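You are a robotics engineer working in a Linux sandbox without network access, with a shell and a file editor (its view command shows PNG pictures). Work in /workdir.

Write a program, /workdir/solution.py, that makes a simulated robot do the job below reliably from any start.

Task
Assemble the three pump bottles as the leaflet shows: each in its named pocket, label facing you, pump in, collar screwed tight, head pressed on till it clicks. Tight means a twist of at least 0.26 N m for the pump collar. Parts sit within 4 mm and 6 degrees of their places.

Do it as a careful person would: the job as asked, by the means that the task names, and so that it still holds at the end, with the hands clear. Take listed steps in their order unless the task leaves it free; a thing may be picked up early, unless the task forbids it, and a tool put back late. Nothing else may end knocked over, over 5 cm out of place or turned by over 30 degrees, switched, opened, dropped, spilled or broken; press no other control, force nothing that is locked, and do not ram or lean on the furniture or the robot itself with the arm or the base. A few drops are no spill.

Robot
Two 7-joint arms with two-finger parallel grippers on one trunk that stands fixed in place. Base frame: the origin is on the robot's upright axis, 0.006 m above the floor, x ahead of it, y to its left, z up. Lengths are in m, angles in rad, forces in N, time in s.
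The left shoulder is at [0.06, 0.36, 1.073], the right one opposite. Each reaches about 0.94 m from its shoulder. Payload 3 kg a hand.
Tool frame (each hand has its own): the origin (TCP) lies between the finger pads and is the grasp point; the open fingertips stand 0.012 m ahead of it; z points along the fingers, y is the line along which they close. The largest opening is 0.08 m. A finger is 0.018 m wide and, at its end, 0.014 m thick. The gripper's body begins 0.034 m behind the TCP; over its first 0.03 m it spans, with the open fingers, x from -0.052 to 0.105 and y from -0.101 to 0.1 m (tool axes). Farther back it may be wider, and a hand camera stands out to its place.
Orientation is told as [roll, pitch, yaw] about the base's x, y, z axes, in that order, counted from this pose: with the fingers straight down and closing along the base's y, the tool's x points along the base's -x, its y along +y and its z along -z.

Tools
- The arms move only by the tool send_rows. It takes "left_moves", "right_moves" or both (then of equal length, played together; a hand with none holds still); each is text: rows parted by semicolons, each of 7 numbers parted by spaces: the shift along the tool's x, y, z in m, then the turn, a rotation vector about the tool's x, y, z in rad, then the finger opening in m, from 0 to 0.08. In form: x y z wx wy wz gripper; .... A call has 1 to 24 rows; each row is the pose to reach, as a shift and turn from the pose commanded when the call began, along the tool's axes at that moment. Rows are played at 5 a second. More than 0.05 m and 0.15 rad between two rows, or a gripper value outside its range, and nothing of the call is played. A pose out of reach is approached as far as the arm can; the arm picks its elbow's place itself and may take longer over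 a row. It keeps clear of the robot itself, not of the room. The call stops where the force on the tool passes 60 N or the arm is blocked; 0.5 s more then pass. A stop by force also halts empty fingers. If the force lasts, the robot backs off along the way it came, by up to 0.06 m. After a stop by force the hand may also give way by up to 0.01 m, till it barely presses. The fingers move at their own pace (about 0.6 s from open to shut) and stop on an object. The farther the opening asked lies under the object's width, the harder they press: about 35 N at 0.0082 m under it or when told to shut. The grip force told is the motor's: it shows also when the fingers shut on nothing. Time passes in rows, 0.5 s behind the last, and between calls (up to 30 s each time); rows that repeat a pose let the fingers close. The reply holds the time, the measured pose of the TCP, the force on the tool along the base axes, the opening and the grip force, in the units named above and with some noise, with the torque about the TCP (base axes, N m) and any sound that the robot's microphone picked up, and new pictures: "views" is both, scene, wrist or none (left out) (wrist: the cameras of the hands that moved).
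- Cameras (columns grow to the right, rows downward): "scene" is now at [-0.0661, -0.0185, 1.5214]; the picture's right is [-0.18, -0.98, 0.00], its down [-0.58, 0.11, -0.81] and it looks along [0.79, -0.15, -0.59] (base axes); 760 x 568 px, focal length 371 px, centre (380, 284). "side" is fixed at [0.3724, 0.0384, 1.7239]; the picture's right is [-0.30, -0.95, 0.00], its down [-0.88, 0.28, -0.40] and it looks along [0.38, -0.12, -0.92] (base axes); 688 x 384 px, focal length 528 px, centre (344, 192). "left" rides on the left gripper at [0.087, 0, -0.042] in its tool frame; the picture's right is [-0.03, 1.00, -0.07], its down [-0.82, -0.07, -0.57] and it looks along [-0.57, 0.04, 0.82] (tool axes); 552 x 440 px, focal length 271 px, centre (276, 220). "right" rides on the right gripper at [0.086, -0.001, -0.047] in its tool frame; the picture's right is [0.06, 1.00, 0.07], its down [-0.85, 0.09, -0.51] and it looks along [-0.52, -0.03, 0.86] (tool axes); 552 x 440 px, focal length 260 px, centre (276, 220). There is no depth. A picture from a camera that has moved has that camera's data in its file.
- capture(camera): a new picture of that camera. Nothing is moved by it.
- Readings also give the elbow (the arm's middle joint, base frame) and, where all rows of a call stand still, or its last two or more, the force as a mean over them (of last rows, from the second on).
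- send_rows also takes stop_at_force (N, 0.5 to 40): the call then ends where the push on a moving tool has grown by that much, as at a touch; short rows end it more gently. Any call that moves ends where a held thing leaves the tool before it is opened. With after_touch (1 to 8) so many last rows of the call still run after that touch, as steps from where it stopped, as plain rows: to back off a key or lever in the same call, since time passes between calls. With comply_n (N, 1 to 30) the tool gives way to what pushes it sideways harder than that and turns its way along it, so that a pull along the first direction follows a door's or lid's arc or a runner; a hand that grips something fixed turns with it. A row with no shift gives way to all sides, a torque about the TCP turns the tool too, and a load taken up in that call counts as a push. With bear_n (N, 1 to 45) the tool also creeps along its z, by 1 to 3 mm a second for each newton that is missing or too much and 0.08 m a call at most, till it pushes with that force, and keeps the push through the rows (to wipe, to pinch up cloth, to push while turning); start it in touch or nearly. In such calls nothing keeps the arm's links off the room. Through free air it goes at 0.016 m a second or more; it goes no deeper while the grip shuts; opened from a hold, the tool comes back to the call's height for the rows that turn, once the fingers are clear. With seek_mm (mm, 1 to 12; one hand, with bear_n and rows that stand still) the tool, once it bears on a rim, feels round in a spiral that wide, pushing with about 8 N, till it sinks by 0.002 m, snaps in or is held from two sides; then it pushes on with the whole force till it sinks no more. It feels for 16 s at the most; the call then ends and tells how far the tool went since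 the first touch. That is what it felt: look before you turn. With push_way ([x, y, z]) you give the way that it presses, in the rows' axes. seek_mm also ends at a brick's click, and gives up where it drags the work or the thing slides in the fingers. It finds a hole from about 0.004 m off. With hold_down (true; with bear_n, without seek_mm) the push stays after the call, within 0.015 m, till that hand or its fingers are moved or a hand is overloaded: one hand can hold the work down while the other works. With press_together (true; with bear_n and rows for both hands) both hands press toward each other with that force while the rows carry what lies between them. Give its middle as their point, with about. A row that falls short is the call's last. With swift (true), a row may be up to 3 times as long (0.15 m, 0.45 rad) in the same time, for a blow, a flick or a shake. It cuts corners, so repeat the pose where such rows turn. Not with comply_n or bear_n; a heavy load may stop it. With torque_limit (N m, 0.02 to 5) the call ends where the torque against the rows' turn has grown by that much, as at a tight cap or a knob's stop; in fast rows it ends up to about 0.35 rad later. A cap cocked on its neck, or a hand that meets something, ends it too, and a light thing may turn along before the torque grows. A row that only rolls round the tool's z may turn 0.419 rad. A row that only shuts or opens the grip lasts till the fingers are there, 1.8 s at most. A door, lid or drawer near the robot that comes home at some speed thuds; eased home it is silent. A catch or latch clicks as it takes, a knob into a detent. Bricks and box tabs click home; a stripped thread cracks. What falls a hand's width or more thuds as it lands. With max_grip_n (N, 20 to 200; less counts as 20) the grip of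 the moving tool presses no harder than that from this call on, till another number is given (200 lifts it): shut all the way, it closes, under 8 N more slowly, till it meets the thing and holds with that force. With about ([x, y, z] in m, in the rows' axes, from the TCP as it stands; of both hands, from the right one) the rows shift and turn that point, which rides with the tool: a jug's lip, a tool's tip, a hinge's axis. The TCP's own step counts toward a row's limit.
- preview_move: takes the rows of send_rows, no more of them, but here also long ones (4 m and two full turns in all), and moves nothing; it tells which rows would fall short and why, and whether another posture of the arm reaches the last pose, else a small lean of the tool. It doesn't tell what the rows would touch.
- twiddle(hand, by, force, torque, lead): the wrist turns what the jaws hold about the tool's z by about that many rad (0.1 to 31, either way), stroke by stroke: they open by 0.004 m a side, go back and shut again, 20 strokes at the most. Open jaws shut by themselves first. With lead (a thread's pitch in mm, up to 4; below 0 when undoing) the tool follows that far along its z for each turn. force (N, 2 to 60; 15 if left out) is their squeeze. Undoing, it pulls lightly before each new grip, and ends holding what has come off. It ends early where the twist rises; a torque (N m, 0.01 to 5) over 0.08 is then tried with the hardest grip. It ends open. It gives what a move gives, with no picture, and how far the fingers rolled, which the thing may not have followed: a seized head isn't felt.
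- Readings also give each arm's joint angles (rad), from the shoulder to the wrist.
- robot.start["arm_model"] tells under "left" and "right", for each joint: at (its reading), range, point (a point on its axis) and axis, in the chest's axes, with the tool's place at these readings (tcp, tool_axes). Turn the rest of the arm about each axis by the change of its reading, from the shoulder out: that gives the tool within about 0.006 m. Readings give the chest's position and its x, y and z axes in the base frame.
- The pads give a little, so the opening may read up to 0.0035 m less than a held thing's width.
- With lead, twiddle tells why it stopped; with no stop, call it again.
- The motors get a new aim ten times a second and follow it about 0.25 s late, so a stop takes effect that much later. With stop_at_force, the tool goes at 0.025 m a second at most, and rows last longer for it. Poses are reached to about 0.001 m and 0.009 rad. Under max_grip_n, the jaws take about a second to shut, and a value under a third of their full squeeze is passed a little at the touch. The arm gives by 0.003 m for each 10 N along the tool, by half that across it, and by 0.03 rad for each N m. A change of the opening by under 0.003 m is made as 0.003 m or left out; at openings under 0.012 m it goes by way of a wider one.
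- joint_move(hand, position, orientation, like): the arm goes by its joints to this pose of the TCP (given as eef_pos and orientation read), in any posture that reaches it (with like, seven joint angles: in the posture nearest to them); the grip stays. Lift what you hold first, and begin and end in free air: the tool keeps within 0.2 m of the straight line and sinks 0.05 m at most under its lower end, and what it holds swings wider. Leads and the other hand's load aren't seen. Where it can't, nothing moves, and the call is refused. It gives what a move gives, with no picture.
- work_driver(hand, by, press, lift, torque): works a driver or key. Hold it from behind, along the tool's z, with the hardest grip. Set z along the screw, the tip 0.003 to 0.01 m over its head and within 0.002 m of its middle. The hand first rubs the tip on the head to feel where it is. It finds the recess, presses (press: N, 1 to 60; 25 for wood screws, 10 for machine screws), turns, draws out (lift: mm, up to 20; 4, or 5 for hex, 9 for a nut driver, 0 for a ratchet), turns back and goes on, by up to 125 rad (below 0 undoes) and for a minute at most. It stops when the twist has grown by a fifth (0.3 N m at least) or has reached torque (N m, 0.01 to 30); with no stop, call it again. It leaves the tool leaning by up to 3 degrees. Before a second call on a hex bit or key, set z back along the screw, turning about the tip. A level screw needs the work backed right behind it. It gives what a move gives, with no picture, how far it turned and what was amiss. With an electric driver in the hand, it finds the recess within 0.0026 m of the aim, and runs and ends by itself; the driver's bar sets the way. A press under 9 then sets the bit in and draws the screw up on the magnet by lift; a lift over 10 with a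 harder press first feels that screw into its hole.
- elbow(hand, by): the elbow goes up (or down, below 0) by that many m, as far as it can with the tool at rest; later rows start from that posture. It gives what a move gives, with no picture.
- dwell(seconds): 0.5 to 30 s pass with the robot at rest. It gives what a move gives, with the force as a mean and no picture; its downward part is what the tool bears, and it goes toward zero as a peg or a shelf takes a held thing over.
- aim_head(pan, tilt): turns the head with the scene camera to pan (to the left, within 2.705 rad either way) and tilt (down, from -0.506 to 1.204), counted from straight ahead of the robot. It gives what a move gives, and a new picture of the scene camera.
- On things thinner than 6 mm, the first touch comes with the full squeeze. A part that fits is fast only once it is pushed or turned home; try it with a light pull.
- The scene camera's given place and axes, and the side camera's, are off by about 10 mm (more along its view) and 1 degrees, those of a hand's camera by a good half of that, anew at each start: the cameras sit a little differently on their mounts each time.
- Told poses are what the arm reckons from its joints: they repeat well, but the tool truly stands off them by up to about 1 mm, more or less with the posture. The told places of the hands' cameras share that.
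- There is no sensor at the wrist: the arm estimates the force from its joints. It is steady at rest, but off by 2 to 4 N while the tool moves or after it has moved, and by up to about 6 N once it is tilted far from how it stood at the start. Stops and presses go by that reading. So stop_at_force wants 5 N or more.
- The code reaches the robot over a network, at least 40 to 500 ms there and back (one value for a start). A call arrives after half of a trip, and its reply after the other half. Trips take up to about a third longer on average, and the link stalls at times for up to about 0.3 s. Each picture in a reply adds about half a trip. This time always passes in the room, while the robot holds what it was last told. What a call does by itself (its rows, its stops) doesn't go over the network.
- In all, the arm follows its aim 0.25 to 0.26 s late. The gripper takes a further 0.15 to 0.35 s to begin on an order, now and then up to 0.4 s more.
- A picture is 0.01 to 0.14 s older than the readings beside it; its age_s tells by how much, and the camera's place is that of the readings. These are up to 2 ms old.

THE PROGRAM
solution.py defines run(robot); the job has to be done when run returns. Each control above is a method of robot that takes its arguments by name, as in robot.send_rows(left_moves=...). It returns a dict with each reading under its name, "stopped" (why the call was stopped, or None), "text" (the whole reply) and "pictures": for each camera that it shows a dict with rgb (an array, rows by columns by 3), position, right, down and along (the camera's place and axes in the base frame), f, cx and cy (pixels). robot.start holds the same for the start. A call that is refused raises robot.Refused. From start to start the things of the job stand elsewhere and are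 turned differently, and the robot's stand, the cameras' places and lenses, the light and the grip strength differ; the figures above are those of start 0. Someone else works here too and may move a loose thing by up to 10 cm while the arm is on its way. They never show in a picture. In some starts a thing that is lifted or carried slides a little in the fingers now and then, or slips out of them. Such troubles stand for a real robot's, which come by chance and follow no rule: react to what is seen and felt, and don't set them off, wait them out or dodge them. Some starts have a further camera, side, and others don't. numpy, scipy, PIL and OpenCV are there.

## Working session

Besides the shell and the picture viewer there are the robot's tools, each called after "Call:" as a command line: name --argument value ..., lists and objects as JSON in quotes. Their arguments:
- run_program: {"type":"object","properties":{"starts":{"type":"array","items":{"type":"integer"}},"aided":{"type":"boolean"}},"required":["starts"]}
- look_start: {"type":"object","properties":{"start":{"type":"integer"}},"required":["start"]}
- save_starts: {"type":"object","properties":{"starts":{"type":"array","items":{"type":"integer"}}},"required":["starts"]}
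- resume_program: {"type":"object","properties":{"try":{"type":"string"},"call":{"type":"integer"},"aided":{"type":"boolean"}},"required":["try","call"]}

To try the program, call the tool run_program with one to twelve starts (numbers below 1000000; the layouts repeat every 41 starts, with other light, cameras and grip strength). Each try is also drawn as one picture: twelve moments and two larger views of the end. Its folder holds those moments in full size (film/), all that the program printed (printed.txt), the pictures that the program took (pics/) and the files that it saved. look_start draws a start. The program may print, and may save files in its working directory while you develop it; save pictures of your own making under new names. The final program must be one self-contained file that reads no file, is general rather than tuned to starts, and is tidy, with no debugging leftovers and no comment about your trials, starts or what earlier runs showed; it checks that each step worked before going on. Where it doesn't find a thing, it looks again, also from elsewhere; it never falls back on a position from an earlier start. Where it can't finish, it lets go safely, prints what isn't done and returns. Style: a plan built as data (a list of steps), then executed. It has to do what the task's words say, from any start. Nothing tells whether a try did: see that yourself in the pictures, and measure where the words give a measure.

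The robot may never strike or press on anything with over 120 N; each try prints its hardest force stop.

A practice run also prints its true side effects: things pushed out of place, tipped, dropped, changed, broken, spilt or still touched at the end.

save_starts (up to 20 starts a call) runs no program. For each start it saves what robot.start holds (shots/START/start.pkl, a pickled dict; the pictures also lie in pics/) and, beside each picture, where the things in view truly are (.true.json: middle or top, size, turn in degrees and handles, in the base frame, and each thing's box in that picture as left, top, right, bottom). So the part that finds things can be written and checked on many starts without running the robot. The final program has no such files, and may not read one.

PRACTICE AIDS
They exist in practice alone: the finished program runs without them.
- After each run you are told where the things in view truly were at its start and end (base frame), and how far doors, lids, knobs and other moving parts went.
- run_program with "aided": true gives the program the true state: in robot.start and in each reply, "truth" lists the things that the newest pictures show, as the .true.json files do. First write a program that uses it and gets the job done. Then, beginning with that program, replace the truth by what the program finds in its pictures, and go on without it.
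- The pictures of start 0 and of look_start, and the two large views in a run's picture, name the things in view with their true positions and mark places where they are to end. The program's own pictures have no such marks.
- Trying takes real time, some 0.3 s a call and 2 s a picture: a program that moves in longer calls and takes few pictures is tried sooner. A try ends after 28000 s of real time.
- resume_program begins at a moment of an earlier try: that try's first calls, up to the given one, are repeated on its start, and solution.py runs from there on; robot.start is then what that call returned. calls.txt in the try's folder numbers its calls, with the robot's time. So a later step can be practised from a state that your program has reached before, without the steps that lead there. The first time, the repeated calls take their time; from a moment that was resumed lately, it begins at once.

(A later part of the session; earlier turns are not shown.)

```bash
cd /workdir && cat src/30_vision.py src/40_bench.py
```

```text
# ---------------------------------------------------------------- pictures

TABLE_GREEN = np.float32([108, 126, 100])


def ramp(values, none, full):
    return np.clip((values - none) / (full - none), 0, 1)


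def tints(colours):
    """How much redder and how much bluer than green the colours are, and how light."""
    red, green, blue = np.moveaxis(np.log((np.maximum(colours, 0) + 8) / 108), -1, 0)
    return red - green, blue - green, np.maximum(np.maximum(red, green), blue)


def paints_of(colours):
    """How much the colours look like each of the paints; a difference of 1 is a clear one."""
    red, blue, light = tints(colours)
    lit, brown = ramp(light, -1.0, -0.25), ramp(red + 0.25 * blue, 0.25, 0.5)
    likeness = {"plain": 0 * lit, "black": -light / 0.7, "brown": brown,
                "pale": lit * ramp(red, -0.15, -0.03) * ramp(np.hypot(red, blue), 0.55, 0.25),
                "wood": lit * ramp(red, 0.0, 0.12) * ramp(red - blue, 0.25, 0.5),
                "brass": (1 - brown) * ramp(red, -0.15, 0.0) * ramp(blue, -0.35, -1.0),
                "green": ramp(red, -0.2, -0.42) * ramp(blue, 0.0, -0.15),
                "blue": ramp(red, 0.05, -0.2) * ramp(blue, 0.0, 0.3)}
    return np.stack([likeness[paint] for paint in PAINTS], axis=-1)


def table_colour(image):
    """The colour of the table, which is the greenest large thing in an overview."""
    red, _, light = tints(image)
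    lit = light > np.percentile(light, 30)
    return np.median(image[lit & (red < np.percentile(red[lit], 20))], axis=0)


def edge_directions(image):
    """At each pixel, the direction across the edge as a doubled angle; its length tells how clear it is."""
    across, down = (cv2.Sobel(np.sqrt(image + 10), -1, *order) for order in ((1, 0), (0, 1)))
    cosine, sine, energy = (cv2.GaussianBlur(product.sum(axis=2), (0, 0), 0.8)
                            for product in (across ** 2 - down ** 2, 2 * across * down, across ** 2 + down ** 2))
    return (cosine + 1j * sine) / (energy + np.percentile(energy, 40) + 1e-3)


class View:
    """A picture of a hand camera, and where it was taken."""

    def __init__(self, arm, picture):
        self.arm = arm
        self.tool = camera_pose(picture) @ inverse(arm.told_mount)
        self.focal, self.middle = picture["f"], np.array([picture["cx"], picture["cy"]]) - 0.5
        self.image = cv2.GaussianBlur(np.float32(picture["rgb"]), (0, 0), 0.7)
        if arm.balance is None:
            arm.balance = TABLE_GREEN / table_colour(self.image)
        self.image *= arm.balance
        self.clear = np.pad(np.ones(self.image.shape[:2], np.uint8)[3:-3, 3:-3], 3)
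        for prism in fingers_at(round(arm.width, 3)):
            pixels = self.project(carry(self.tool, prism.centre + 1.12 * (prism.edges["point"] - prism.centre)))
            cv2.fillConvexPoly(self.clear, cv2.convexHull(np.int32(pixels)), 0)
        self.paints = np.where(self.clear[..., None], paints_of(self.image), np.nan).astype(np.float32)
        self.directions = edge_directions(self.image)

    @property
    def camera(self):
        return self.tool @ self.arm.mount

    @property
    def eye(self):
        return self.camera[:3, 3]

    def project(self, points):
        local = carry(inverse(self.camera), points)
        return self.focal * local[..., :2] / np.maximum(local[..., 2:], 1e-3) + self.middle

    def cells(self, pixels):
        """Row and column of pixels; those outside the picture fall on its masked border."""
        return tuple(np.clip(pixels[..., 1 - axis] + 0.5, 0, size - 1).astype(int)
                     for axis, size in enumerate(self.clear.shape))

    def colours(self, points):
        return self.image[self.cells(self.project(points))]

    def sees(self, points, things):
        seen, eye = self.clear[self.cells(self.project(points))] > 0, self.eye
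        for thing in things:
            if seen.any():
                seen[seen] = ~thing.hides(eye, points[seen])
        return seen

    def edges(self, thing, things):
        """The part of a thing's outline that is in view."""
        edges = thing.outline(self.eye)
        return edges[self.sees(edges["point"], [other for other in things if other.name != thing.name])]

    def across(self, points, directions):
        """Pixels of points on edges, and the picture's directions across the edges."""
        pixels = self.project(points)
        return pixels, unit(self.project(points + 1e-4 * directions) - pixels)[..., ::-1] * (1, -1)

    def nearest_steps(self, pixels, normals, spread):
        """How far along each normal the likeliest step of colour lies, and how clear it is."""
        offsets = np.arange(-np.ceil(2.5 * spread) - 1.5, np.ceil(2.5 * spread) + 1.6, 0.5)
        profiles = cv2.remap(self.image, np.float32(pixels[:, None] + offsets[:, None] * normals[:, None]), None,
                             cv2.INTER_CUBIC, borderMode=cv2.BORDER_REPLICATE)
        slopes = norm(profiles[:, 2:] - profiles[:, :-2]) / np.sqrt(4 * profiles.mean(axis=(1, 2)) + 40)[:, None]
        before, peak, after = slopes[:, :-2], slopes[:, 1:-1], slopes[:, 2:]
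        places = offsets[2:-2] + 0.25 * (after - before) / np.maximum(2 * peak - before - after, 1e-6)
        merit = np.where((peak >= before) & (peak > after), peak * np.exp(-0.5 * (offsets[2:-2] / spread) ** 2), 0)
        best = np.arange(len(pixels)), merit.argmax(axis=1)
        return np.where(merit[best] > 0, places[best], 0), merit[best] ** 2 / (merit[best] ** 2 + 1)

    def contrasts(self, edges, shifts=np.zeros(3), narrow=1.0):
        """For shifted edges, how much more of their paint lies just inside them than just outside."""
        outward = narrow * edges["margin"][:, None] * unit(np.cross(edges["direction"], self.eye - edges["point"]))
        inner, outer = (self.paints[(*self.cells(self.project(edges["point"] + side * outward + shifts[..., None, :])),
                                     edges["paint"])] for side in SIDES)
        return np.clip(np.nan_to_num(inner - outer), -1, 1)


def fit(moving, views, things, slack, shared=(0, 0), mounts=(0, 0), spreads=(4, 3, 2, 1.5, 1, 1), guides=None):
    """Move things till their outlines lie on the pictures' edges, or on those of their guides.

    The columns of slack are the shifts and turns by which each may be off; shared tells the same for
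    their common height and scale, and mounts for the cameras' shift and turn on the hands.
    """
    arms = list(dict.fromkeys(view.arm for view in views))
    slacks = linalg.block_diag(*shared, *[slack] * len(moving), *np.tile(np.repeat(mounts, 3), len(arms)))
    gone = np.linalg.pinv(slacks) @ np.concatenate([np.zeros(2 + 6 * len(moving)), *(arm.mount_error for arm in arms)])
    outlines, first_cameras = {}, {view: view.camera for view in views}
    for count, spread in enumerate(spreads):
        matrix, pull = np.eye(len(slacks)), -gone
        for thing, view in guides or itertools.product(moving, views):
            if count % 3 == 0:
                edges = view.edges(thing, things)
                outlines[thing, view] = thing.to_own(edges["point"]), edges["direction"]
            own_points, directions = outlines[thing, view]
            if len(own_points) < 6:
                continue
            points, camera = thing.to_base(own_points), view.camera
            pixels, normals = view.across(points, directions)
            if guides:
                aims = carry(camera @ inverse(first_cameras[view]), guides[thing, view].to_base(own_points))
                misses, weights = dot(view.project(aims) - pixels, normals), 1
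            else:
                misses, weights = view.nearest_steps(pixels, normals, spread)
            local, levers = carry(inverse(camera), points), points - thing.at
            seen_rate = np.column_stack([view.focal * normals, dot(view.middle - pixels, normals)]) / local[:, 2:]
            rate = seen_rate @ camera[:3, :3].T
            first, mount = 2 + 6 * moving.index(thing), 2 + 6 * (len(moving) + arms.index(view.arm))
            columns = np.r_[0:2, first:first + 6, mount:mount + 6]
            rates = np.column_stack([rate[:, 2], dot(rate, levers), rate, np.cross(levers, rate),
                                     -seen_rate, -np.cross(local, seen_rate)]) @ slacks[np.ix_(columns, columns)]
            weights = weights / (0.25 * spread ** 2 + misses ** 2)
            matrix[np.ix_(columns, columns)] += (rates.T * weights) @ rates
            pull[columns] += (rates.T * weights) @ misses
        step = np.linalg.solve(matrix, pull)
        gone, change = gone + step, slacks @ step
        twists = change[2:].reshape(-1, 6)
        for thing, twist in zip(moving, twists):
            thing.pose = pose(thing.at + twist[:3] + change[0] * Z, twist[3:]) @ shifted(thing.pose, -thing.at)
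            thing.scale *= 1 + change[1]
        for arm, twist in zip(arms, twists[len(moving):]):
            arm.mount_error = arm.mount_error + twist


def agreement(thing, views, things, by_paint=0.25):
    """How well the pictures show a thing at its pose, from 0 to 1, by its edges and by its paints."""
    matches, contrasts = [], []
    for view in views:
        edges = view.edges(thing, things)
        pixels, normals = view.across(edges["point"], edges["direction"])
        matches.extend((view.directions[view.cells(pixels)] * (normals @ (1, -1j)) ** 2).real)
        contrasts.extend(view.contrasts(edges[edges["paint"] > 0], narrow=0.6))
    match, contrast = (max(sum(values), 0) / (len(values) + 5) for values in (matches, contrasts))
    return match ** (1 - by_paint) * contrast ** by_paint


def fitted(thing, frame, views, things, slack):
    """The sighting of a thing that begins with a guess at its pose."""
    seen = replace(thing, pose=frame)
    fit([seen], views, things, slack, spreads=(6, 5, 4, 3, 3, 2, 1.5, 1, 1))
    seen.agreement = agreement(seen, views, things)
    return seen


def best_first(sightings):
    return sorted(sightings, key=lambda seen: -seen.agreement)


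def search(thing, views, things, stances, reach, slack, tries=3):
    """Sightings of a thing within a horizontal reach of some poses, the best first."""
    count = int(np.ceil(reach / thing.shape.grain))
    steps = thing.shape.grain * np.arange(-count, count + 1)
    shifts = steps[:, None, None] * X + steps[:, None] * Y
    strips = np.array_split(np.arange(len(steps)), int(np.ceil(reach / 0.08)))
    scores = np.zeros((len(stances), len(steps), len(steps)))
    for (index, stance), view, rows, columns in itertools.product(enumerate(stances), views, strips, strips):
        tile = np.ix_(rows, columns)
        middle = shifts[tile].mean(axis=(0, 1))
        edges = replace(thing, pose=shifted(stance, middle)).outline(view.eye)
        edges = edges[edges["paint"] > 0]
        edges = edges[np.linspace(0, len(edges) - 1, 40).astype(int)]
        scores[index][tile] += view.contrasts(edges, shifts[tile] - middle).mean(axis=-1)
    best = scores.max(axis=0)
    peaks = np.argwhere((best == ndimage.maximum_filter(best, 5)) & (best > 0.25 * best.max()))
    sightings = []
    for peak in sorted(peaks, key=lambda peak: -best[tuple(peak)])[:tries]:
        around = norm(shifts - shifts[tuple(peak)]) < 2 * thing.shape.grain
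        nearby = scores[:, around]
        guesses = [shifted(stances[index], shifts[around][nearby[index].argmax()])
                   for index in np.argsort(-nearby.max(axis=1))[:6]]
        sightings.append(best_first(fitted(thing, guess, views, things, slack) for guess in guesses)[0])
    return best_first(sightings)

# ---------------------------------------------------------------- what is known of the table

SEEN = 0.42
STANDING = np.diag((0.02, 0.02, 0, 0, 0, 0.3))
LYING = np.diag((0.02, 0.02, 0.001, 0.1, 0.1, 0.3))
FLOATING = np.diag((0.03, 0.03, 0.02, 0, 0, 0.3))
ON_AXIS = np.diag((0.0001, 0.0001, 0.01, 0, 0, 0.1))
COCKED = np.diag((0.0005, 0.0005, 0.001, 0.1, 0.1, 0.1))
HELD_FIRM = np.diag((0, 0.0005, 0.003, 0, 0, 0))
HELD_PUSHED = np.diag((0.003, 0.0005, 0.003, 0, 0, 0))
HELD_TURNED = np.diag((0.0002, 0.0005, 0.003, 0.01, 0.1, 0.1))
MOUNT_SLACK = (0.005, 0.007)
CELL = 0.005
GROUND = np.stack(np.meshgrid(np.arange(0.4, 1.1, CELL), np.arange(-0.6, 0.8, CELL), 0, indexing="ij"), -1)[:, :, 0]


def ground_cells(points):
    cells = np.round((points[..., :2] - GROUND[0, 0, :2]) / CELL).astype(int)
    return tuple(np.clip(cells[..., axis], 0, GROUND.shape[axis] - 1) for axis in range(2))


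def front_grid(xs, zs, depth):
    """Points on a thing's front, in its own frame, row by row."""
    return np.array([[(x, -depth, z) for x in xs] for z in zs])


class Bench:
    """Where the things are, and where there is room."""

    def __init__(self):
        self.things, self.table, self.scale = [], 0.0, 1.0
        self.holder = self.tray = None
        self.order = COLOURS
        self.room = np.zeros(GROUND.shape[:2])
        self.backdrop = np.zeros((0, 3))

    def named(self, name):
        return next(thing for thing in self.things if thing.name == name)

    def load(self, thing):
        """Everything that rests on a thing."""
        direct = [other for other in self.things if other.rests_on is thing]
        return direct + [more for other in direct for more in self.load(other)]

    def move(self, thing, to):
        change = to @ inverse(thing.pose)
        for each in (thing, *self.load(thing)):
            each.pose = change @ each.pose

    def pocket(self, place):
        """A bottle's pose in the holder's frame."""
        return pose(self.scale * (place * POCKET_PITCH * X + POCKET_FLOOR * Z))

    def add(self, names, shape, views, at, reach, rests_on=None):
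        """Find so many standing things of a shape around a point."""
        sample = Thing(names[0], shape, scale=self.scale, rests_on=rests_on)
        stances = [upright(*at, yaw) for yaw in shape.yaws()]
        sightings, found = search(sample, views, self.things, stances, reach, FLOATING, tries=3 * len(names) + 1), []
        for seen in sorted(sightings, key=lambda seen: -agreement(seen, views, self.things, by_paint=0.6)):
            if seen.agreement > 0.7 * SEEN and all(apart(seen.pose, other.pose) > 0.02 for other in found):
                found.append(seen)
        if len(found) < len(names):
            raise Trouble(f"the {names[len(found)]} is not to be seen")
        found = [replace(seen, name=name, pose=upright(*seen.at[:2], at[2], yaw_of(seen.pose)))
                 for seen, name in zip(found, names)]
        self.things += found
        return found

    def find_holder(self, views):
        stances = [upright(0.77, 0.1, height, yaw) for height in (0.70, 0.74, 0.78) for yaw in HOLDER.yaws()]
        sightings = [seen for view in views[1:-1]
                     for seen in search(Thing("holder", HOLDER), [view], [], stances, 0.24, FLOATING, tries=2)]
        self.holder = max(sightings, key=lambda seen: seen.agreement, default=None)
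        if self.holder is None or self.holder.agreement < SEEN:
            raise Trouble("the holder is not to be seen")
        self.things = [self.holder]
        self.calibrate(views, 0.06)

    def find_parts(self, left_views, right_views):
        (x, y, _), floor = self.holder.at, self.table + TRAY_FLOOR * self.scale
        for colour in COLOURS:
            self.add([f"{colour} bottle"], BOTTLES[colour], left_views, (x - 0.05, y + 0.3, floor), 0.3)
        ordinals = ("first", "second", "third")
        pumps = self.add([f"{which} pump" for which in ordinals], PUMP, right_views,
                         (x, y - 0.3, self.table + RACK_TOP * self.scale), 0.24)
        right, middle, left = sorted((pump.at for pump in pumps), key=lambda at: at[1])
        if norm(left + right - 2 * middle) > 0.02:
            raise Trouble("the pumps are not to be seen in their rack")
        rack = upright(*middle[:2], self.table, np.arctan2(*(right - left)[1::-1]))
        self.tray = Thing("pump tray", PUMP_TRAY, rack @ pose(-RACK_LINE * self.scale * Y), self.scale)
        self.things.append(self.tray)
        for pump in pumps:
            pump.rests_on = self.tray
        for name, shape in (("collar", COLLAR), ("head", HEAD)):
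            self.add([f"{which} {name}" for which in ordinals], shape, right_views,
                     self.tray.to_base((0, -0.03, TRAY_FLOOR)), 0.14, self.tray)

    def calibrate(self, views, reach):
        """Fit the things, their scale, the table's height and the cameras' mounts to all views at once."""
        guides = {}
        for thing, view in itertools.product(self.things, views):
            if thing is not self.tray and len(view.edges(thing, self.things)) > 0.6 * len(thing.outline(view.eye)):
                for seen in search(thing, [view], self.things, [thing.pose], reach, FLOATING, tries=2)[:1]:
                    if seen.agreement > SEEN:
                        guides[thing, view] = seen
        if len({view for _, view in guides}) < len(views) / 2:
            raise Trouble("the pictures do not agree")
        fit(self.things, views, self.things, STANDING, (0.05, 0.1), MOUNT_SLACK, (30, 20, 10, 6, 4, 3), guides)
        fit(self.things, views, self.things, STANDING, (0.01, 0.02), MOUNT_SLACK)
        self.table, self.scale = self.holder.at[2], self.holder.scale

    def set_height(self, table, views):
        """Take the table's height from a touch, and fit the cameras' mounts to that."""
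        for share in (0.5, 1):
            rise = share * (table - self.table)
            self.table += rise
            for thing in self.things:
                thing.pose = shifted(thing.pose, rise * Z)
            fit(self.things, views, self.things, STANDING, (0, 0.02), MOUNT_SLACK)
        self.scale = self.holder.scale

    def map_table(self, views):
        """Note how much bare table there is around each spot, and what stands behind the work."""
        points = (GROUND + self.table * Z).reshape(-1, 3)
        looks, green, wood = np.zeros((3, len(points)))
        table_red, table_blue, _ = tints(TABLE_GREEN)
        for view in views:
            seen, colours = view.sees(points, self.things), view.colours(points)
            red, blue, _ = tints(colours)
            looks += seen
            green += seen & (abs(red - table_red + 0.02) < 0.09) & (abs(blue - table_blue + 0.03) < 0.15)
            wood += seen & (red - blue > 0.3) & (red > 0.05)
        under = [(abs(thing.to_own(points)[:, :2]) < thing.shape.points[:, :2].max(axis=0) + rim).all(axis=1)
                 for thing, rim in ((self.holder, 0.008), (self.tray, 0.004), (self.holder, 0.05))]
        bare = (green > 0.45 * looks) | under[0] | (under[2] & (looks == 0))
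        bare = ndimage.median_filter(bare.reshape(self.room.shape), 5)
        self.room = CELL * ndimage.distance_transform_edt(np.pad(bare & ~under[1].reshape(bare.shape), 1))[1:-1, 1:-1]
        low = bare | ((green + wood > 0.4 * looks) | under[1]).reshape(bare.shape)
        behind = ndimage.binary_opening(~low & (GROUND[..., 0] > self.holder.at[0]), iterations=5)
        behind = np.logical_or.accumulate(ndimage.binary_propagation(behind & (GROUND[..., 0] > 1.0), mask=behind))
        face = GROUND[behind & ~ndimage.binary_erosion(behind, border_value=1)][::2]
        self.backdrop = np.vstack([face + (self.table + height) * Z for height in np.arange(0.03, 0.28, 0.03)])

    def face_tints(self, thing, turn, grid, views):
        """For each view that shows a side of a thing: how squarely it does, and the tints on a grid there."""
        side = replace(thing, pose=thing.pose @ pose(turn=turn * Z))
        points = side.to_base(grid)
        for view in views:
            facing = unit(points.mean(axis=(0, 1)) - view.eye) @ side.pose[:3, 1]
            if facing > 0.25 and view.sees(points.reshape(-1, 3), self.things).all():
                yield facing, np.array(tints(view.colours(points)))

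    def read_label(self, bottle, views):
        """Evidence for the label on each of a bottle's sides: above 0 it is there, at 0 the side is unseen."""
        grid = front_grid(np.linspace(-0.015, 0.015, 7), (0.030, 0.041, 0.083, 0.093), 0.026)
        evidence = np.zeros(4)
        for side in range(4):
            for facing, (_, _, light) in self.face_tints(bottle, side * np.pi / 2, grid, views):
                lighter = min(np.median(light[1] - light[0]), np.median(light[2] - light[3]))
                evidence[side] += facing * np.clip(lighter / 0.08 - 1, -1, 2)
        return evidence

    def read_plates(self, views):
        """Evidence for the name plates on the holder's front and back, with the order of their colours."""
        grid = front_grid(POCKET_PITCH * (np.arange(36) / 12 - 1.5 + 1 / 24), (0.015, 0.024, 0.031), 0.046)
        hues = {"brown": (0.8, -0.3), "green": (-0.8, -0.5), "blue": (-0.4, 0.9)}
        orders = list(itertools.permutations(COLOURS))
        evidence = np.zeros((2, len(orders)))
        for side in range(2):
            for facing, tint in self.face_tints(self.holder, side * np.pi, grid, views):
                plates = np.median((tint[:2, :2].mean(axis=1) - tint[:2, 2]).reshape(2, 3, 12)[..., 2:-2], axis=-1).T
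                match = np.array([np.sum((plates - plates.mean(axis=0)) * [hues[colour] for colour in order])
                                  for order in orders])
                evidence[side] += facing * np.maximum(match / 0.1 - 1, -1)
        return evidence.max(axis=1), orders[evidence.max(axis=0).argmax()]

    def spot(self, thing, views, reach=0.012, stances=None):
        """Look for a thing, with what rests on it, around where it is believed to be; tells whether it is there."""
        load = self.load(thing)
        for bottle in (other for other in load if other.rests_on is self.holder):
            self.move(bottle, thing.pose @ self.pocket(round(thing.to_own(bottle.at)[0] / POCKET_PITCH)))
        others = [other for other in self.things if other is not thing and other not in load and not other.lost]
        rivals = [other for other in others if other.kind == thing.kind]
        slack = STANDING * (1, 1, 1, 1, 1, thing.shape.period > 0 and thing.rests_on is not self.holder)
        whole, pivot = thing.joined(load), pose(views[0].tool[:3, 3] if load and views else thing.at)
        sightings = [seen for poses in stances or [[thing.pose]] for seen in search(
            whole, views, others, poses, reach, LYING if stances and tilt_of(poses[0]) else slack, 6 if stances else 1)]
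        sightings += [fitted(whole, pivot @ pose(turn=turn * Z) @ inverse(pivot) @ thing.pose, views, others, slack)
                      for turn in ((0, 0.05, -0.05, -0.12, -0.2) if slack[5, 5] else (0,))]
        for seen in best_first(sightings):
            thing.agreement = seen.agreement
            if seen.agreement < SEEN:
                break
            if all(apart(seen.pose, rival.pose) > 0.015 for rival in rivals):
                turn = yaw_of(inverse(thing.pose) @ seen.pose)
                self.move(thing, seen.pose @ pose(turn=(wrap(turn, whole.shape.period or 1e-6) - turn) * Z))
                thing.lost = False
                return True
        return False

    def stances(self, thing, middle):
        """For each face on which a thing can rest: its poses at a spot, on the table and on a tray."""
        for tip in (0 * X, *TIPPED.get(thing.kind, ())):
            lowest = carry(pose(turn=tip), thing.shape.points)[:, 2].min() * tip.any()
            yield [middle @ upright(0, 0, (floor - lowest) * self.scale, yaw) @ pose(turn=tip)
                   for floor in (0, TRAY_FLOOR) for yaw in thing.joined(self.load(thing)).shape.yaws()]

    def refresh_tray(self, view):
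        """Take the places of the rack and of the parts near the hand anew from a close picture."""
        things = [thing for thing in self.load(self.tray) if apart(thing.pose, view.tool) < 0.1]
        rack = self.tray.to_base([(x, RACK_LINE - 0.021, RACK_TOP + 0.001) for x in np.linspace(-0.1, 0.1, 9)])
        for thing in things + [self.tray] * bool(view.sees(rack, self.things).mean() > 0.4):
            seen = fitted(thing, thing.pose, [view], self.things, STANDING)
            if seen.agreement > 0.6:
                thing.pose = seen.pose

    def spot_on_axis(self, part, frame, views):
        """The best sighting of a part at a pose or a little above it; a head may also sit cocked."""
        slack = ON_AXIS * (1, 1, 1, 1, 1, part.shape.period > 0)
        sightings = best_first(fitted(part, shifted(frame, rise * Z), views, self.things, slack)
                               for rise in (-0.003, 0, 0.003, 0.006, 0.009))
        if part.shape is HEAD and sightings[0].agreement < SEEN:
            sightings = best_first(fitted(part, frame @ pose(0.007 * Z, 0.25 * level(way)), views, self.things, COCKED)
                                   for way in np.arange(6) * np.pi / 3)
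        return sightings[0]

    def spot_in_hand(self, arm, view):
        """See whether the held part has slid between the fingers, or has turned."""
        part, tool = arm.held, arm.pose
        axes = linalg.block_diag(np.column_stack([tool[:3, :2], Z]), tool[:3, :3])
        axes[:3] += np.cross(axes[3:].T, part.at - tool[:3, 3]).T
        axes[:, 5] *= part.shape.period > 0
        slid = [shifted(part.pose, -drop * Z) for drop in (0, 0.003, 0.006, 0.009)]
        pushed = [shifted(guess, 0.004 * side * tool[:3, 0]) for guess in slid[:3] for side in SIDES]
        turns = [0.12 * side * axis for side in SIDES for axis in ((Y, Z) if part.shape.period else (Y,))]
        turned = [tool @ pose(turn=turn) @ inverse(tool) @ guess for guess in slid[::2] for turn in turns]
        cases = ((slid, HELD_FIRM, 0), (pushed, HELD_PUSHED, 0.07), (turned, HELD_TURNED, 0.12))
        doubts = {fitted(part, guess, [view], self.things, axes @ slack): doubt
                  for guesses, slack, doubt in cases for guess in guesses}
        seen = max(doubts, key=lambda seen: seen.agreement - doubts[seen])
        part.agreement = seen.agreement
        if seen.agreement > SEEN:
            part.pose, arm.held_pose = seen.pose, inverse(tool) @ seen.pose

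    def free_radius(self, spots, part):
        """For each spot, the horizontal distance to the nearest foot of anything but this part."""
        points = np.vstack([thing.to_base(thing.shape.points) for thing in self.things if thing is not part])
        return norm((spots[:, None] - points[points[:, 2] < self.table + 0.04])[..., :2]).min(axis=1)

    def clearance_of(self, arm, poses):
        held = arm.held and replace(arm.held, pose=arm.held_pose)
        return self.clearance(poses, max(arm.opening, arm.width), (arm.held,), held).min()

    def clearance(self, poses, opening, ignored=(), held=None):
        """For each tool pose, the least distance of the hand and of what it holds from everything else."""
        points = np.vstack([self.backdrop] + [thing.to_base(thing.shape.points)
                                              for thing in self.things if thing not in ignored])
        bodies = [(pose(), 1.0, (*HAND_BODY, *fingers_at(round(opening, 3))))]
        if held is not None:
            bodies.append((held.pose, held.scale, held.shape.prisms))
        poses = np.asarray(poses)
        points = points[cdist(poses[:, :3, 3], points).min(axis=0) < 0.25]
        lowest = (poses[:, 2, :3] @ HAND_CORNERS.T).min(axis=1) + poses[:, 2, 3]
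        gaps = np.minimum(0.05, 0.008 + lowest - self.table - TRAY_FLOOR)
        for offset, scale, prisms in bodies:
            centres, radii = (scale * np.array([getattr(prism, name) for prism in prisms]) for name in ("centre", "radius"))
            for index, frame in enumerate(poses @ offset):
                for prism, close in zip(prisms, cdist(carry(frame, centres), points) < radii[:, None] + 0.025):
                    if close.any():
                        own = (points[close] - frame[:3, 3]) @ frame[:3, :3] / scale
                        gaps[index] = min(gaps[index], scale * prism.distance(own).min())
        return gaps
```

```bash
cd /workdir && cat src/50_plan.py src/60_hands.py
```

```text
# ---------------------------------------------------------------- choosing grips, ways and places

FACING_ROBOT = -np.pi / 2
HOVER = 0.07
ALL_ROUND = np.arange(24) * np.pi / 12
LEANS = (0, 0.1, -0.1, 0.2, -0.2, 0.3, -0.3, 0.4, -0.4)
SLANTS = (0, 0.6, -0.6)
MOST_STRAIN, AWKWARD = 0.95, 6.0


@dataclass(frozen=True)
class Hold:
    """Where the fingers take a part: the TCP and the tool's yaw in the part's frame, and the width there.

    A makeshift hold only serves to set the part down somewhere else.
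    """
    at: tuple
    yaw: float
    width: float
    cost: float = 0.0
    makeshift: bool = False


@dataclass(frozen=True)
class Handling:
    """How a part is held, how far it rises to come free, and how far it sinks to its seat."""
    holds: list
    spare_opening: float
    lift: float
    entry: float
    lean_cost: float
    slants: tuple = (0,)
    proud: float = 0.004


def handling_of(part):
    size = part.scale
    if part.shape is HOLDER:
        height = HOLDER_TOP * size - 0.008
        walls = [Hold((0, side * 0.0363 * size, height), yaw, 0.0193 * size) for side in SIDES for yaw in (0, np.pi)]
        dividers = [Hold((side * POCKET_PITCH * size / 2, 0, height), way * np.pi / 2, 0.0307 * size)
                    for side in SIDES for way in SIDES]
        return Handling(walls + dividers, 0.02, 0.035, 0.035, 1.5, proud=0.012)
    if part.shape is PUMP:
        length = TUBE_LENGTH * size + 0.012
        return Handling([Hold((0, 0, PUMP_GRIP), yaw, 0.0132 * size) for yaw in ALL_ROUND], 0.02, length, length, 6)
    if part.shape is COLLAR:
        holds = [Hold((0, 0, height), yaw, COLLAR_WIDTH * size, cost)
                 for height, cost in ((0.017, 0), (0.011 * size + 0.0135, 2)) for yaw in ALL_ROUND]
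        return Handling(holds, 0.009, 0, (STEM_TOP + COLLAR_LOOSE) * size + 0.008, 3, SLANTS, 0.007)
    if part.shape is HEAD:
        holds = [Hold((0, 0, height), side * np.pi / 2 + skew, HEAD_WIDTH * size, cost + abs(skew) + (side < 0))
                 for height, cost in ((HEAD_GRIP * size, 0), (0.011 * size + 0.0135, 1))
                 for side in SIDES for skew in (0, 0.25, -0.25, 0.5, -0.5)]
        holds += [Hold((0, -out * size, HEAD_GRIP * size), yaw + side * np.pi / 2, width * size, 1, True)
                  for out, width, yaws in ((0, HEAD_WIDTH, (0.62, -0.62)), (0.029, 0.008, (0,)),
                                           (0.013, 0.05, np.pi / 2 + np.linspace(-0.3, 0.3, 5)))
                  for side in SIDES for yaw in yaws]
        return Handling(holds, 0.009, 0, HEAD_DEPTH * size + 0.008, 3, SLANTS, 0.011)
    holds = [Hold((0, 0, BOTTLE_TOP * size + 0.001), yaw, 0.0274 * size) for yaw in ALL_ROUND]
    return Handling(holds, 0.02, 0.04, (HOLDER_TOP - POCKET_FLOOR) * size + 0.012, 5)


@dataclass
class Seat:
    """Where a part belongs: a pose in the frame of its support, or in the base frame."""
    support: Thing
    offset: np.ndarray

    @property
    def pose(self):
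        return self.support.pose @ self.offset if self.support else self.offset


@dataclass
class Transfer:
    """A way to bring a part to its seat: tool is the grip in the part's frame, path the hand's way out from it."""
    cost: float
    arm: Arm
    tool: np.ndarray
    width: float
    opening: float
    way: np.ndarray
    path: list
    origin: Seat
    seat: Seat = None


def strain_cost(strain):
    return np.where(strain > MOST_STRAIN, np.inf, strain ** 2)


def gap_cost(gap):
    return np.where(gap < 0, np.inf, 3 * ramp(gap, 0.012, 0) ** 3 + 3 * ramp(gap, 0.003, 0))


def path_cost(bench, arm, path, opening, ignored):
    cost = strain_cost(arm.strain(np.array(path)).max())
    if np.isinf(cost):
        return np.inf
    aside = abs(wrap(arm.attitude(path[0])[1] - arm.bearing(path[0][:3, 3])))
    return float(cost + 0.05 * aside + gap_cost(bench.clearance(path, opening, ignored).min()))


def rising(tool, height, way=Z, step=0.025):
    return [shifted(tool, part * way) for part in np.linspace(0, height, int(height / step) + 2)]


def picks(bench, arm, part, lean, ignored, makeshift=False):
    """The ways in which a hand with this lean can take a part from where it is."""
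    handling = handling_of(part)
    for hold in handling.holds:
        tool, opening = tool_pose(hold.at, hold.yaw, lean), hold.width + handling.spare_opening
        grip = part.pose @ tool
        if hold.makeshift > makeshift or np.isinf(path_cost(bench, arm, [grip], opening, ignored)):
            continue
        options, doubt = [], 2 * sum(norm(turn_of(inverse(tool) @ failed)) < 0.25 for failed in part.failed_grips)
        for slant in handling.slants:
            way = unit(Z + slant * np.cross(grip[:3, 1], Z))
            path = rising(grip, max(HOVER, handling.lift), way, 0.004 if slant else 0.025)
            path += rising(path[-1], 0.05)[1:] if slant else []
            cost = path_cost(bench, arm, path, opening, ignored) + 0.3 * abs(slant) + doubt
            options.append(Transfer(cost + hold.cost + handling.lean_cost * abs(lean), arm, tool, hold.width,
                                    opening, way, path, Seat(None, part.pose)))
            if cost < 0.3:
                break
        best = min(options, key=lambda option: option.cost)
        if np.isfinite(best.cost):
            yield best


def plan_transfer(bench, arms, part, seat):
    """The easiest way to bring a part onto a seat, or None."""
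    handling, ignored = handling_of(part), [part, seat.support]
    if seat.support not in (None, bench.holder):
        ignored += bench.load(seat.support)
    best, place_costs = None, {}
    for lean, arm in itertools.product(LEANS, arms):
        if best and best.cost < handling.lean_cost * abs(lean):
            break
        for pick in picks(bench, arm, part, lean, (part,), seat.support is None):
            for turn in (0,) if part.shape.period else ALL_ROUND:
                tool = seat.pose @ pose(turn=turn * Z) @ pick.tool
                key = arm, tuple(np.round(tool, 4).flat)
                if key not in place_costs:
                    place_costs[key] = path_cost(bench, arm, rising(tool, handling.entry), pick.opening, ignored)
                if pick.cost + place_costs[key] < (best.cost if best else np.inf):
                    best = replace(pick, cost=pick.cost + place_costs[key],
                                   seat=Seat(seat.support, seat.offset @ pose(turn=turn * Z)))
    return best


def can_go_on(bench, arms, part, stop, seat):
    """Whether a part could easily be brought to its seat if it stood at another pose."""
    actual, part.pose = part.pose, stop
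    transfer = plan_transfer(bench, arms, part, seat)
    part.pose = actual
    return transfer is not None and transfer.cost < 4


def plan_stopover(bench, arms, part, seat):
    """A free spot on the table or the tray where a part can be set down and taken anew, or None."""
    spots = np.vstack([GROUND[::12, ::12][bench.room[::12, ::12] > 0.045] + bench.table * Z,
                       bench.tray.to_base([(x, -0.06, TRAY_FLOOR) for x in np.linspace(-0.07, 0.07, 5)])])
    spots = spots[bench.free_radius(spots, part) > 0.044]
    handiness = norm(spots - part.at) + spots[:, 0] - np.minimum(norm(spots - bench.holder.at), 0.25)
    for spot, turn in itertools.product(spots[np.argsort(handiness)[:6]], (0, 0.8, -0.8, 1.6, -1.6, 2.4, -2.4)):
        stop = Seat(None, upright(*spot, yaw_of(seat.pose) + turn))
        if plan_transfer(bench, arms, part, stop) and can_go_on(bench, arms, part, stop.pose, seat):
            return stop
    return None


def plan_rake(bench, arm, pump_pose, collar, goal):
    """Tool poses that put the tip of a held pump into a collar, draw it to a point and come out."""
    pump, options = Thing("pump", PUMP, pump_pose, bench.scale), []
    for turn, lean in itertools.product((0, 0.25, -0.25, 0.5, -0.5), (0.45, 0.6, 0.75)):
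        tool = tool_pose((0, 0, 0), yaw_of(bench.tray.pose) + np.pi / 2 + turn, lean)
        axis, near_tip = (tool @ pump_pose)[:3, 2], carry(tool @ pump_pose, (0.009 - TUBE_LENGTH * bench.scale) * Z)
        corners = [shifted(tool, at + 0.0155 * bench.scale * Z - near_tip + out * axis)
                   for at, out in ((goal, 0.04), (collar.at, 0.02), (collar.at, 0), (goal, 0), (goal, 0.04))]
        path = np.array(arm.lines(corners, 0.02))
        gap = bench.clearance(path, 0.013, (collar, arm.held), pump).min()
        options.append((strain_cost(arm.strain(path).max()) + gap_cost(gap) + 2 * (1 - axis[2]) + abs(turn), corners))
    cost, corners = min(options, key=lambda option: option[0])
    if np.isinf(cost):
        raise OutOfReach(f"not even a tube reaches the {collar.name}")
    return corners


def rake_goal(bench, arms, collar, seat):
    """The nearest point on the tray to which a collar can slide and from which it can be taken."""
    goals = bench.tray.to_base([(x, y, TRAY_FLOOR) for x in np.linspace(-0.08, 0.08, 9) for y in (-0.005, -0.025)])
    ways = collar.at + np.linspace(0.2, 1, 9)[:, None, None] * (goals - collar.at)
    tightness = ramp(np.min([bench.free_radius(points, collar) for points in ways], axis=0), 0.025, 0)
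    for goal in goals[np.argsort(norm(goals - collar.at) + tightness)]:
        if can_go_on(bench, arms, collar, pose(goal), seat):
            return goal
    raise OutOfReach(f"there is no better place for the {collar.name}")


def reach_cost(arm, points, lean_cost):
    """How hard it is for an arm to work at each of these points."""
    return np.min([strain_cost(arm.strain(np.array([tool_pose(at, arm.bearing(at), lean) for at in points])))
                   + lean_cost * lean for lean in (0, 0.1, 0.2, 0.3)], axis=0)


def crowding_cost(bench, arm, part, feet):
    """How hard it is to pick a part up when a bottle stands at each of these points."""
    ignored = [thing for thing in bench.things if thing is part or bench.tray not in (thing, thing.rests_on)]
    heights, radii = bench.scale * np.array([(0.05, 0.085, 0.13, 0.16), (0.03, 0.03, 0.018, 0.018)])
    column = feet[:, None] + heights[:, None] * Z
    costs = np.full(len(feet), 5.0)
    for pick in (pick for lean in LEANS[:7] for pick in picks(bench, arm, part, lean, ignored)):
        open_ = costs > pick.cost
        own = np.array([carry(inverse(tool), column[open_]) for tool in pick.path])
        gaps = np.min([prism.distance(own) - radii for prism in HAND_BODY], axis=(0, 1, 3))
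        costs[open_] = np.minimum(costs[open_], pick.cost + gap_cost(gaps))
    return costs


def holder_places(bench, left, right):
    """Poses on the bare table in which the holder faces the robot, the handiest first."""
    holder = bench.holder
    outline = holder.scale * HOLDER.points[::5]
    places, costs = [], []
    for yaw in FACING_ROBOT + np.array([0, 0.06, -0.06, 0.12, -0.12, 0.24, -0.24, 0.5, -0.5, 0.8, -0.8]):
        if places and abs(yaw - FACING_ROBOT) > 0.3:
            break
        centres = GROUND[::2][bench.room[::2] > 0.045] + bench.table * Z
        centres = centres[np.all([norm(centres - arm.shoulder) < 0.92 for arm in (left, right)], axis=0)]
        room = bench.room[ground_cells(centres[:, None] + carry(pose(turn=yaw * Z), outline))].min(axis=1)
        places += [upright(*centre, yaw) for centre in centres[room > 0]]
        costs.extend(3 * abs(yaw - FACING_ROBOT) + 0.025 / room[room > 0])
    if abs(wrap(yaw_of(holder.pose) - FACING_ROBOT)) < 0.1:
        places, costs = places + [holder.pose], costs + [0.3]
    if not places:
        return []
    feet = np.array([carry(place, holder.scale * POCKET_PITCH * np.outer(ROW, X)) for place in places])
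    spots, index = np.unique(np.round(feet.reshape(-1, 3) / 0.008) * 0.008, axis=0, return_inverse=True)
    index = index.reshape(-1, 3)
    reach = reach_cost(left, spots + 0.17 * bench.scale * Z, 5) + reach_cost(right, spots + 0.27 * bench.scale * Z, 8)
    costs = costs + np.minimum(reach, 6)[index].sum(axis=1)
    for part in bench.things:
        if part.shape in (COLLAR, HEAD):
            costs += crowding_cost(bench, right, part, spots)[index].max(axis=1)
    return [places[each] for each in np.argsort(costs)]


def within_reach(arm, tool):
    """The tool pose, drawn toward the shoulder as far as it has to be."""
    inward = -level(arm.bearing(tool[:3, 3]))
    return next((each for each in rising(tool, 0.15, inward) if arm.strain(each) < MOST_STRAIN), tool)


def way_out(bench, arm):
    """The direction in which a hand can rise: slanting, if the rack is above it."""
    others = [thing for thing in bench.things if thing is not bench.tray]
    return max((unit(Z + slant * np.cross(arm.pose[:3, 1], Z)) for slant in SLANTS),
               key=lambda way: min(0, *bench.clearance(rising(arm.pose, HOVER, way)[1:], arm.width, others)))


def route(bench, arm, goal):
    """Corners of a clear way for the hand and its load to a pose, as low as it can be."""
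    start = arm.pose

    def gap(*corners):
        path = [corners[0]] + arm.lines(corners, 0.02, 0.14)
        if arm.strain(np.array(path)).max() > max(1, arm.strain(start) + 0.02):
            return -1
        return bench.clearance_of(arm, path)

    least = min(0.008, gap(start), gap(goal)) - 0.002
    for height in np.arange(min(start[2, 3], goal[2, 3]), max(start[2, 3], goal[2, 3], bench.table + 0.4) + 0.05, 0.02):
        up, over = (within_reach(arm, shifted(end, (height - end[2, 3]) * Z)) if height > end[2, 3] else end
                    for end in (start, goal))
        turns = [[shifted(over, up[:3, 3] - over[:3, 3])], [shifted(up, over[:3, 3] - up[:3, 3])]]
        for between in [[]] + turns * (arm.held is bench.holder):
            if gap(up, *between, over) > 0.015 and min(gap(start, up), gap(over, goal)) > least:
                return [corner for corner in (up, *between, over) if corner is not start and corner is not goal] + [goal]
    raise Trouble(f"there is no clear way for the {arm.side} hand")


def vantages(bench, arm, target, distance, azimuth, pitch):
    """Poses from which a hand's camera looks at a point, nearest to the wished direction first.

    The hand does not go far to the side of the work, where a wall may stand.
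    """
    mount, farthest = arm.mount, max(0.57, *(arm.sign * thing.at[1] + 0.14 for thing in bench.things))
    for turn, nod in sorted(itertools.product((0, 0.25, -0.25, 0.5, -0.5), (0, 0.15, -0.15, 0.3, -0.3)), key=norm):
        along = np.sin(pitch + nod) * level(azimuth + turn) - np.cos(pitch + nod) * Z
        tool = tool_pose((0, 0, 0), azimuth + turn, pitch + nod - np.arctan2(-mount[0, 2], mount[2, 2]))
        tool = shifted(tool, target - distance * along - (tool @ mount)[:3, 3])
        inside = tool[0, 3] > 0.33 and (arm.sign * carry(tool, HAND_CORNERS)[:, 1]).max() < farthest
        if inside and arm.strain(tool) < 0.7 and bench.clearance_of(arm, [tool]) > 0.02:
            yield np.hypot(turn, nod) + arm.strain(tool), tool


# ---------------------------------------------------------------- looking, taking and putting

class Hands:
    """The two arms at the bench. One works at a time, while the other waits aside."""

    def __init__(self, robot):
        self.arms = self.left, self.right = Arm(robot, "left"), Arm(robot, "right")
        self.bench = Bench()
        self.glances = itertools.cycle((0, 0.4, -0.4))

    def park(self, *arms):
        for arm in arms:
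            if not arm.is_at(arm.home):
                arm.move(*route(self.bench, arm, arm.gate))
                arm.fold()

    def travel(self, arm, goal):
        self.park(*(other for other in self.arms if other is not arm))
        arm.move(*route(self.bench, arm, goal))
        arm.keep_elbow_up()

    def look(self, target, azimuths, distance=0.28, pitch=0.6, arms=None):
        """Pictures of a point from those of these directions that a hand can get to."""
        views = []
        for azimuth in azimuths:
            options = []
            for arm in arms or [arm for arm in self.arms if arm.held] or self.arms:
                if not arm.held:
                    arm.opening = WIDE_OPEN
                nearest = itertools.islice(vantages(self.bench, arm, target, distance, azimuth, pitch), 3)
                options += [(cost + apart(tool, arm.pose) + apart(tool, arm.home), arm, tool) for cost, tool in nearest]
            if options:
                _, arm, tool = min(options, key=lambda option: option[0])
                self.travel(arm, tool)
                views.append(arm.picture())
        return views

    def find_front(self, thing, views):
        """Turn a bottle's or the holder's frame to its label or its name plates, with more looks if need be."""
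        bench, looked_at = self.bench, set()
        while True:
            if thing is bench.holder:
                evidence, bench.order = bench.read_plates(views)
            else:
                evidence = bench.read_label(thing, views) + thing.blank_sides
            azimuths = wrap(yaw_of(thing.pose) + np.pi / 2 + thing.shape.period * np.arange(len(evidence)))
            doubtful = set(np.flatnonzero(evidence > -0.5))
            if evidence.max() > 1 or len(doubtful) == 1 or doubtful <= looked_at:
                break
            side = min(doubtful - looked_at, key=lambda side: abs(azimuths[side]) - evidence[side])
            looked_at.add(side)
            views = views + self.look(thing.at + 0.03 * Z, [0.75 * azimuths[side]], pitch=0.8)
        thing.pose = thing.pose @ pose(turn=evidence.argmax() * thing.shape.period * Z)
        thing.blank_sides = np.roll(np.clip(evidence, -0.4, 0), -evidence.argmax())

    def find(self, thing):
        """Look for a thing that is not where it was, from several sides."""
        bench = self.bench
        thing.lost, thing.blank_sides = True, 0.0
        middle = upright(*thing.at[:2], bench.table)
        views = self.look(middle[:3, 3], np.add((0.6, -0.6), next(self.glances)), 0.36, 0.45)
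        if not bench.spot(thing, views, 0.16, bench.stances(thing, middle)):
            raise Trouble(f"the {thing.name} is not to be found")
        if thing.kind in ("holder", "bottle") and not bench.load(thing):
            self.find_front(thing, views)

    def approach(self, part, seat, arms):
        """Bring an open hand over a part, and see that the part is still there and the way to it clear."""
        bench = self.bench
        for least in (0.65 if part.shape is HOLDER else SEEN, SEEN, SEEN, SEEN):
            if part.lost:
                self.find(part.rests_on if part.shape is PUMP and part.rests_on is bench.tray else part)
            transfer = plan_transfer(bench, arms, part, seat)
            if transfer is None:
                raise OutOfReach(f"no hand can bring the {part.name} to its place")
            arm, planned = transfer.arm, part.pose
            arm.opening = transfer.opening
            self.travel(arm, transfer.path[-1])
            view = arm.picture()
            if part.rests_on is bench.tray:
                bench.refresh_tray(view)
            part.lost = not bench.spot(part, [view]) or part.agreement < least
            gaps = bench.clearance(part.pose @ inverse(planned) @ transfer.path, arm.opening, (part,))
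            if not part.lost and apart(part.pose, planned) < 0.005 and gaps.min() >= 0:
                return transfer
        raise Trouble(f"the {part.name} does not stay in its place")

    def take(self, part, seat, arms=None):
        """Pick a part up in a way that suits its seat."""
        transfer = self.approach(part, seat, arms or self.arms)
        arm, grip = transfer.arm, part.pose @ transfer.tool
        try:
            arm.move(shifted(grip, HOVER * transfer.way), step=0.025)
            arm.reach(grip, part.name)
            arm.grip(transfer.width, part.name)
        except Trouble:
            part.failed_grips += (transfer.tool,)
            raise
        arm.held, arm.held_pose, arm.transfer, part.rests_on = part, inverse(arm.pose) @ part.pose, transfer, None
        arm.move(shifted(grip, (handling_of(part).lift or HOVER) * transfer.way), step=0.012)
        return arm

    def deliver(self):
        """Put what is held where it was meant to go."""
        for arm in self.arms:
            if arm.held:
                self.put(arm, arm.transfer.seat)

    def present(self, arm, seat):
        """Bring the held part over its seat, and line the two up by the camera."""
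        bench, entry = self.bench, handling_of(arm.held).entry * Z
        for _ in range(4):
            self.travel(arm, shifted(seat.pose, entry) @ inverse(arm.held_pose))
            if not seat.support:
                return
            view = arm.picture()
            bench.spot_in_hand(arm, view)
            if not all(bench.spot(each, [view]) for each in dict.fromkeys((bench.holder, seat.support))):
                self.find(bench.holder)
            goal = shifted(seat.pose, entry) @ inverse(arm.held_pose)
            if arm.is_at(goal, 0.005):
                arm.settle(goal)
                return
        raise Trouble(f"the {arm.held.name} does not line up with its place")

    def put(self, arm, seat):
        """Lower the held part onto its seat by touch, and let go."""
        part, highest = arm.held, seat.pose[2, 3] + handling_of(arm.held).proud
        self.present(arm, seat)
        goal = seat.pose @ inverse(arm.held_pose)
        if part.shape is HEAD and seat.support:
            self.feel_for_stem(arm, goal)
            arm.shove(0.002)
        elif arm.feel(shifted(goal, -0.004 * Z), force=7) and part.at[2] > highest:
            arm.seek()
            if part.at[2] > highest:
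                raise Trouble(f"the {part.name} does not go home")
        self.let_go(arm, part, seat)

    @staticmethod
    def feel_for_stem(arm, goal):
        """Touch the stem with the rim of the held head, then around its middle, till the stem enters."""
        across, rim = goal[:3, 1], None
        grid = sorted(itertools.product(range(-3, 4), ROW), key=lambda spot: np.hypot(spot[0] - 0.1, 1.6 * spot[1]))
        for ahead, aside in [(0, 3.5), *grid]:
            tool = shifted(goal, 0.0013 * (ahead * np.cross(Z, across) + aside * across))
            over = shifted(tool, (0.015 if rim is None else rim + 0.003 - tool[2, 3]) * Z)
            arm.move(shifted(arm.pose, (over[2, 3] - arm.pose[2, 3]) * Z), over)
            if not arm.feel(tool, force=6, step=0.002):
                break
            if rim is None:
                rim = arm.pose[2, 3]
            elif arm.pose[2, 3] < rim - 0.00025:
                return
        raise Trouble(f"the {arm.held.name} does not find the stem")

    def let_go(self, arm, part, seat):
        """Open the hand, and see from a little higher that the part stays on its seat and not on a pad."""
        grip, part.rests_on, part.lost = arm.pose, seat.support, True
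        arm.release()
        for wipe in (0, 0.008, -0.008):
            if wipe:
                arm.feel(grip)
                arm.feel(grip @ pose(wipe * X))
            arm.move(shifted(grip, 0.018 * Z), step=0.01)
            if self.sits(part, seat, [arm.picture()]):
                arm.move(within_reach(arm, shifted(grip, HOVER * Z)), step=0.02)
                return
        raise Trouble(f"the {part.name} does not sit in its place")

    def sits(self, part, seat, views):
        """Whether the pictures show a part on its seat."""
        bench, part.pose = self.bench, seat.pose
        if seat.support:
            bench.spot(bench.holder, views)
            seen = bench.spot_on_axis(part, seat.pose, views)
            part.lost = seen.agreement < SEEN or norm(seen.at - part.at) > handling_of(part).proud
            part.pose = part.pose if part.lost else upright(*part.at, yaw_of(seen.pose))
        else:
            part.lost = not bench.spot(part, views)
        return not part.lost

    def back_off(self):
        """After a trouble, lift the working hand clear."""
        for arm in self.arms:
            with contextlib.suppress(Trouble):
                if not arm.is_at(arm.home):
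                    if not arm.held and arm.opening == 0:
                        arm.release()
                    if arm.pose[2, 3] < self.bench.table + 0.28:
                        arm.feel(shifted(arm.pose, HOVER * way_out(self.bench, arm)), force=30)

    def withdraw(self):
        """Set down what is still held where it came from, and take the hands away."""
        for arm in sorted(self.arms, key=lambda arm: not arm.held):
            with contextlib.suppress(Trouble):
                if arm.held:
                    self.put(arm, arm.transfer.origin)
            with contextlib.suppress(Trouble):
                if arm.held:
                    arm.feel(shifted(arm.pose, -0.3 * Z))
                    arm.release()
            self.back_off()
            with contextlib.suppress(Trouble):
                self.park(arm)
```

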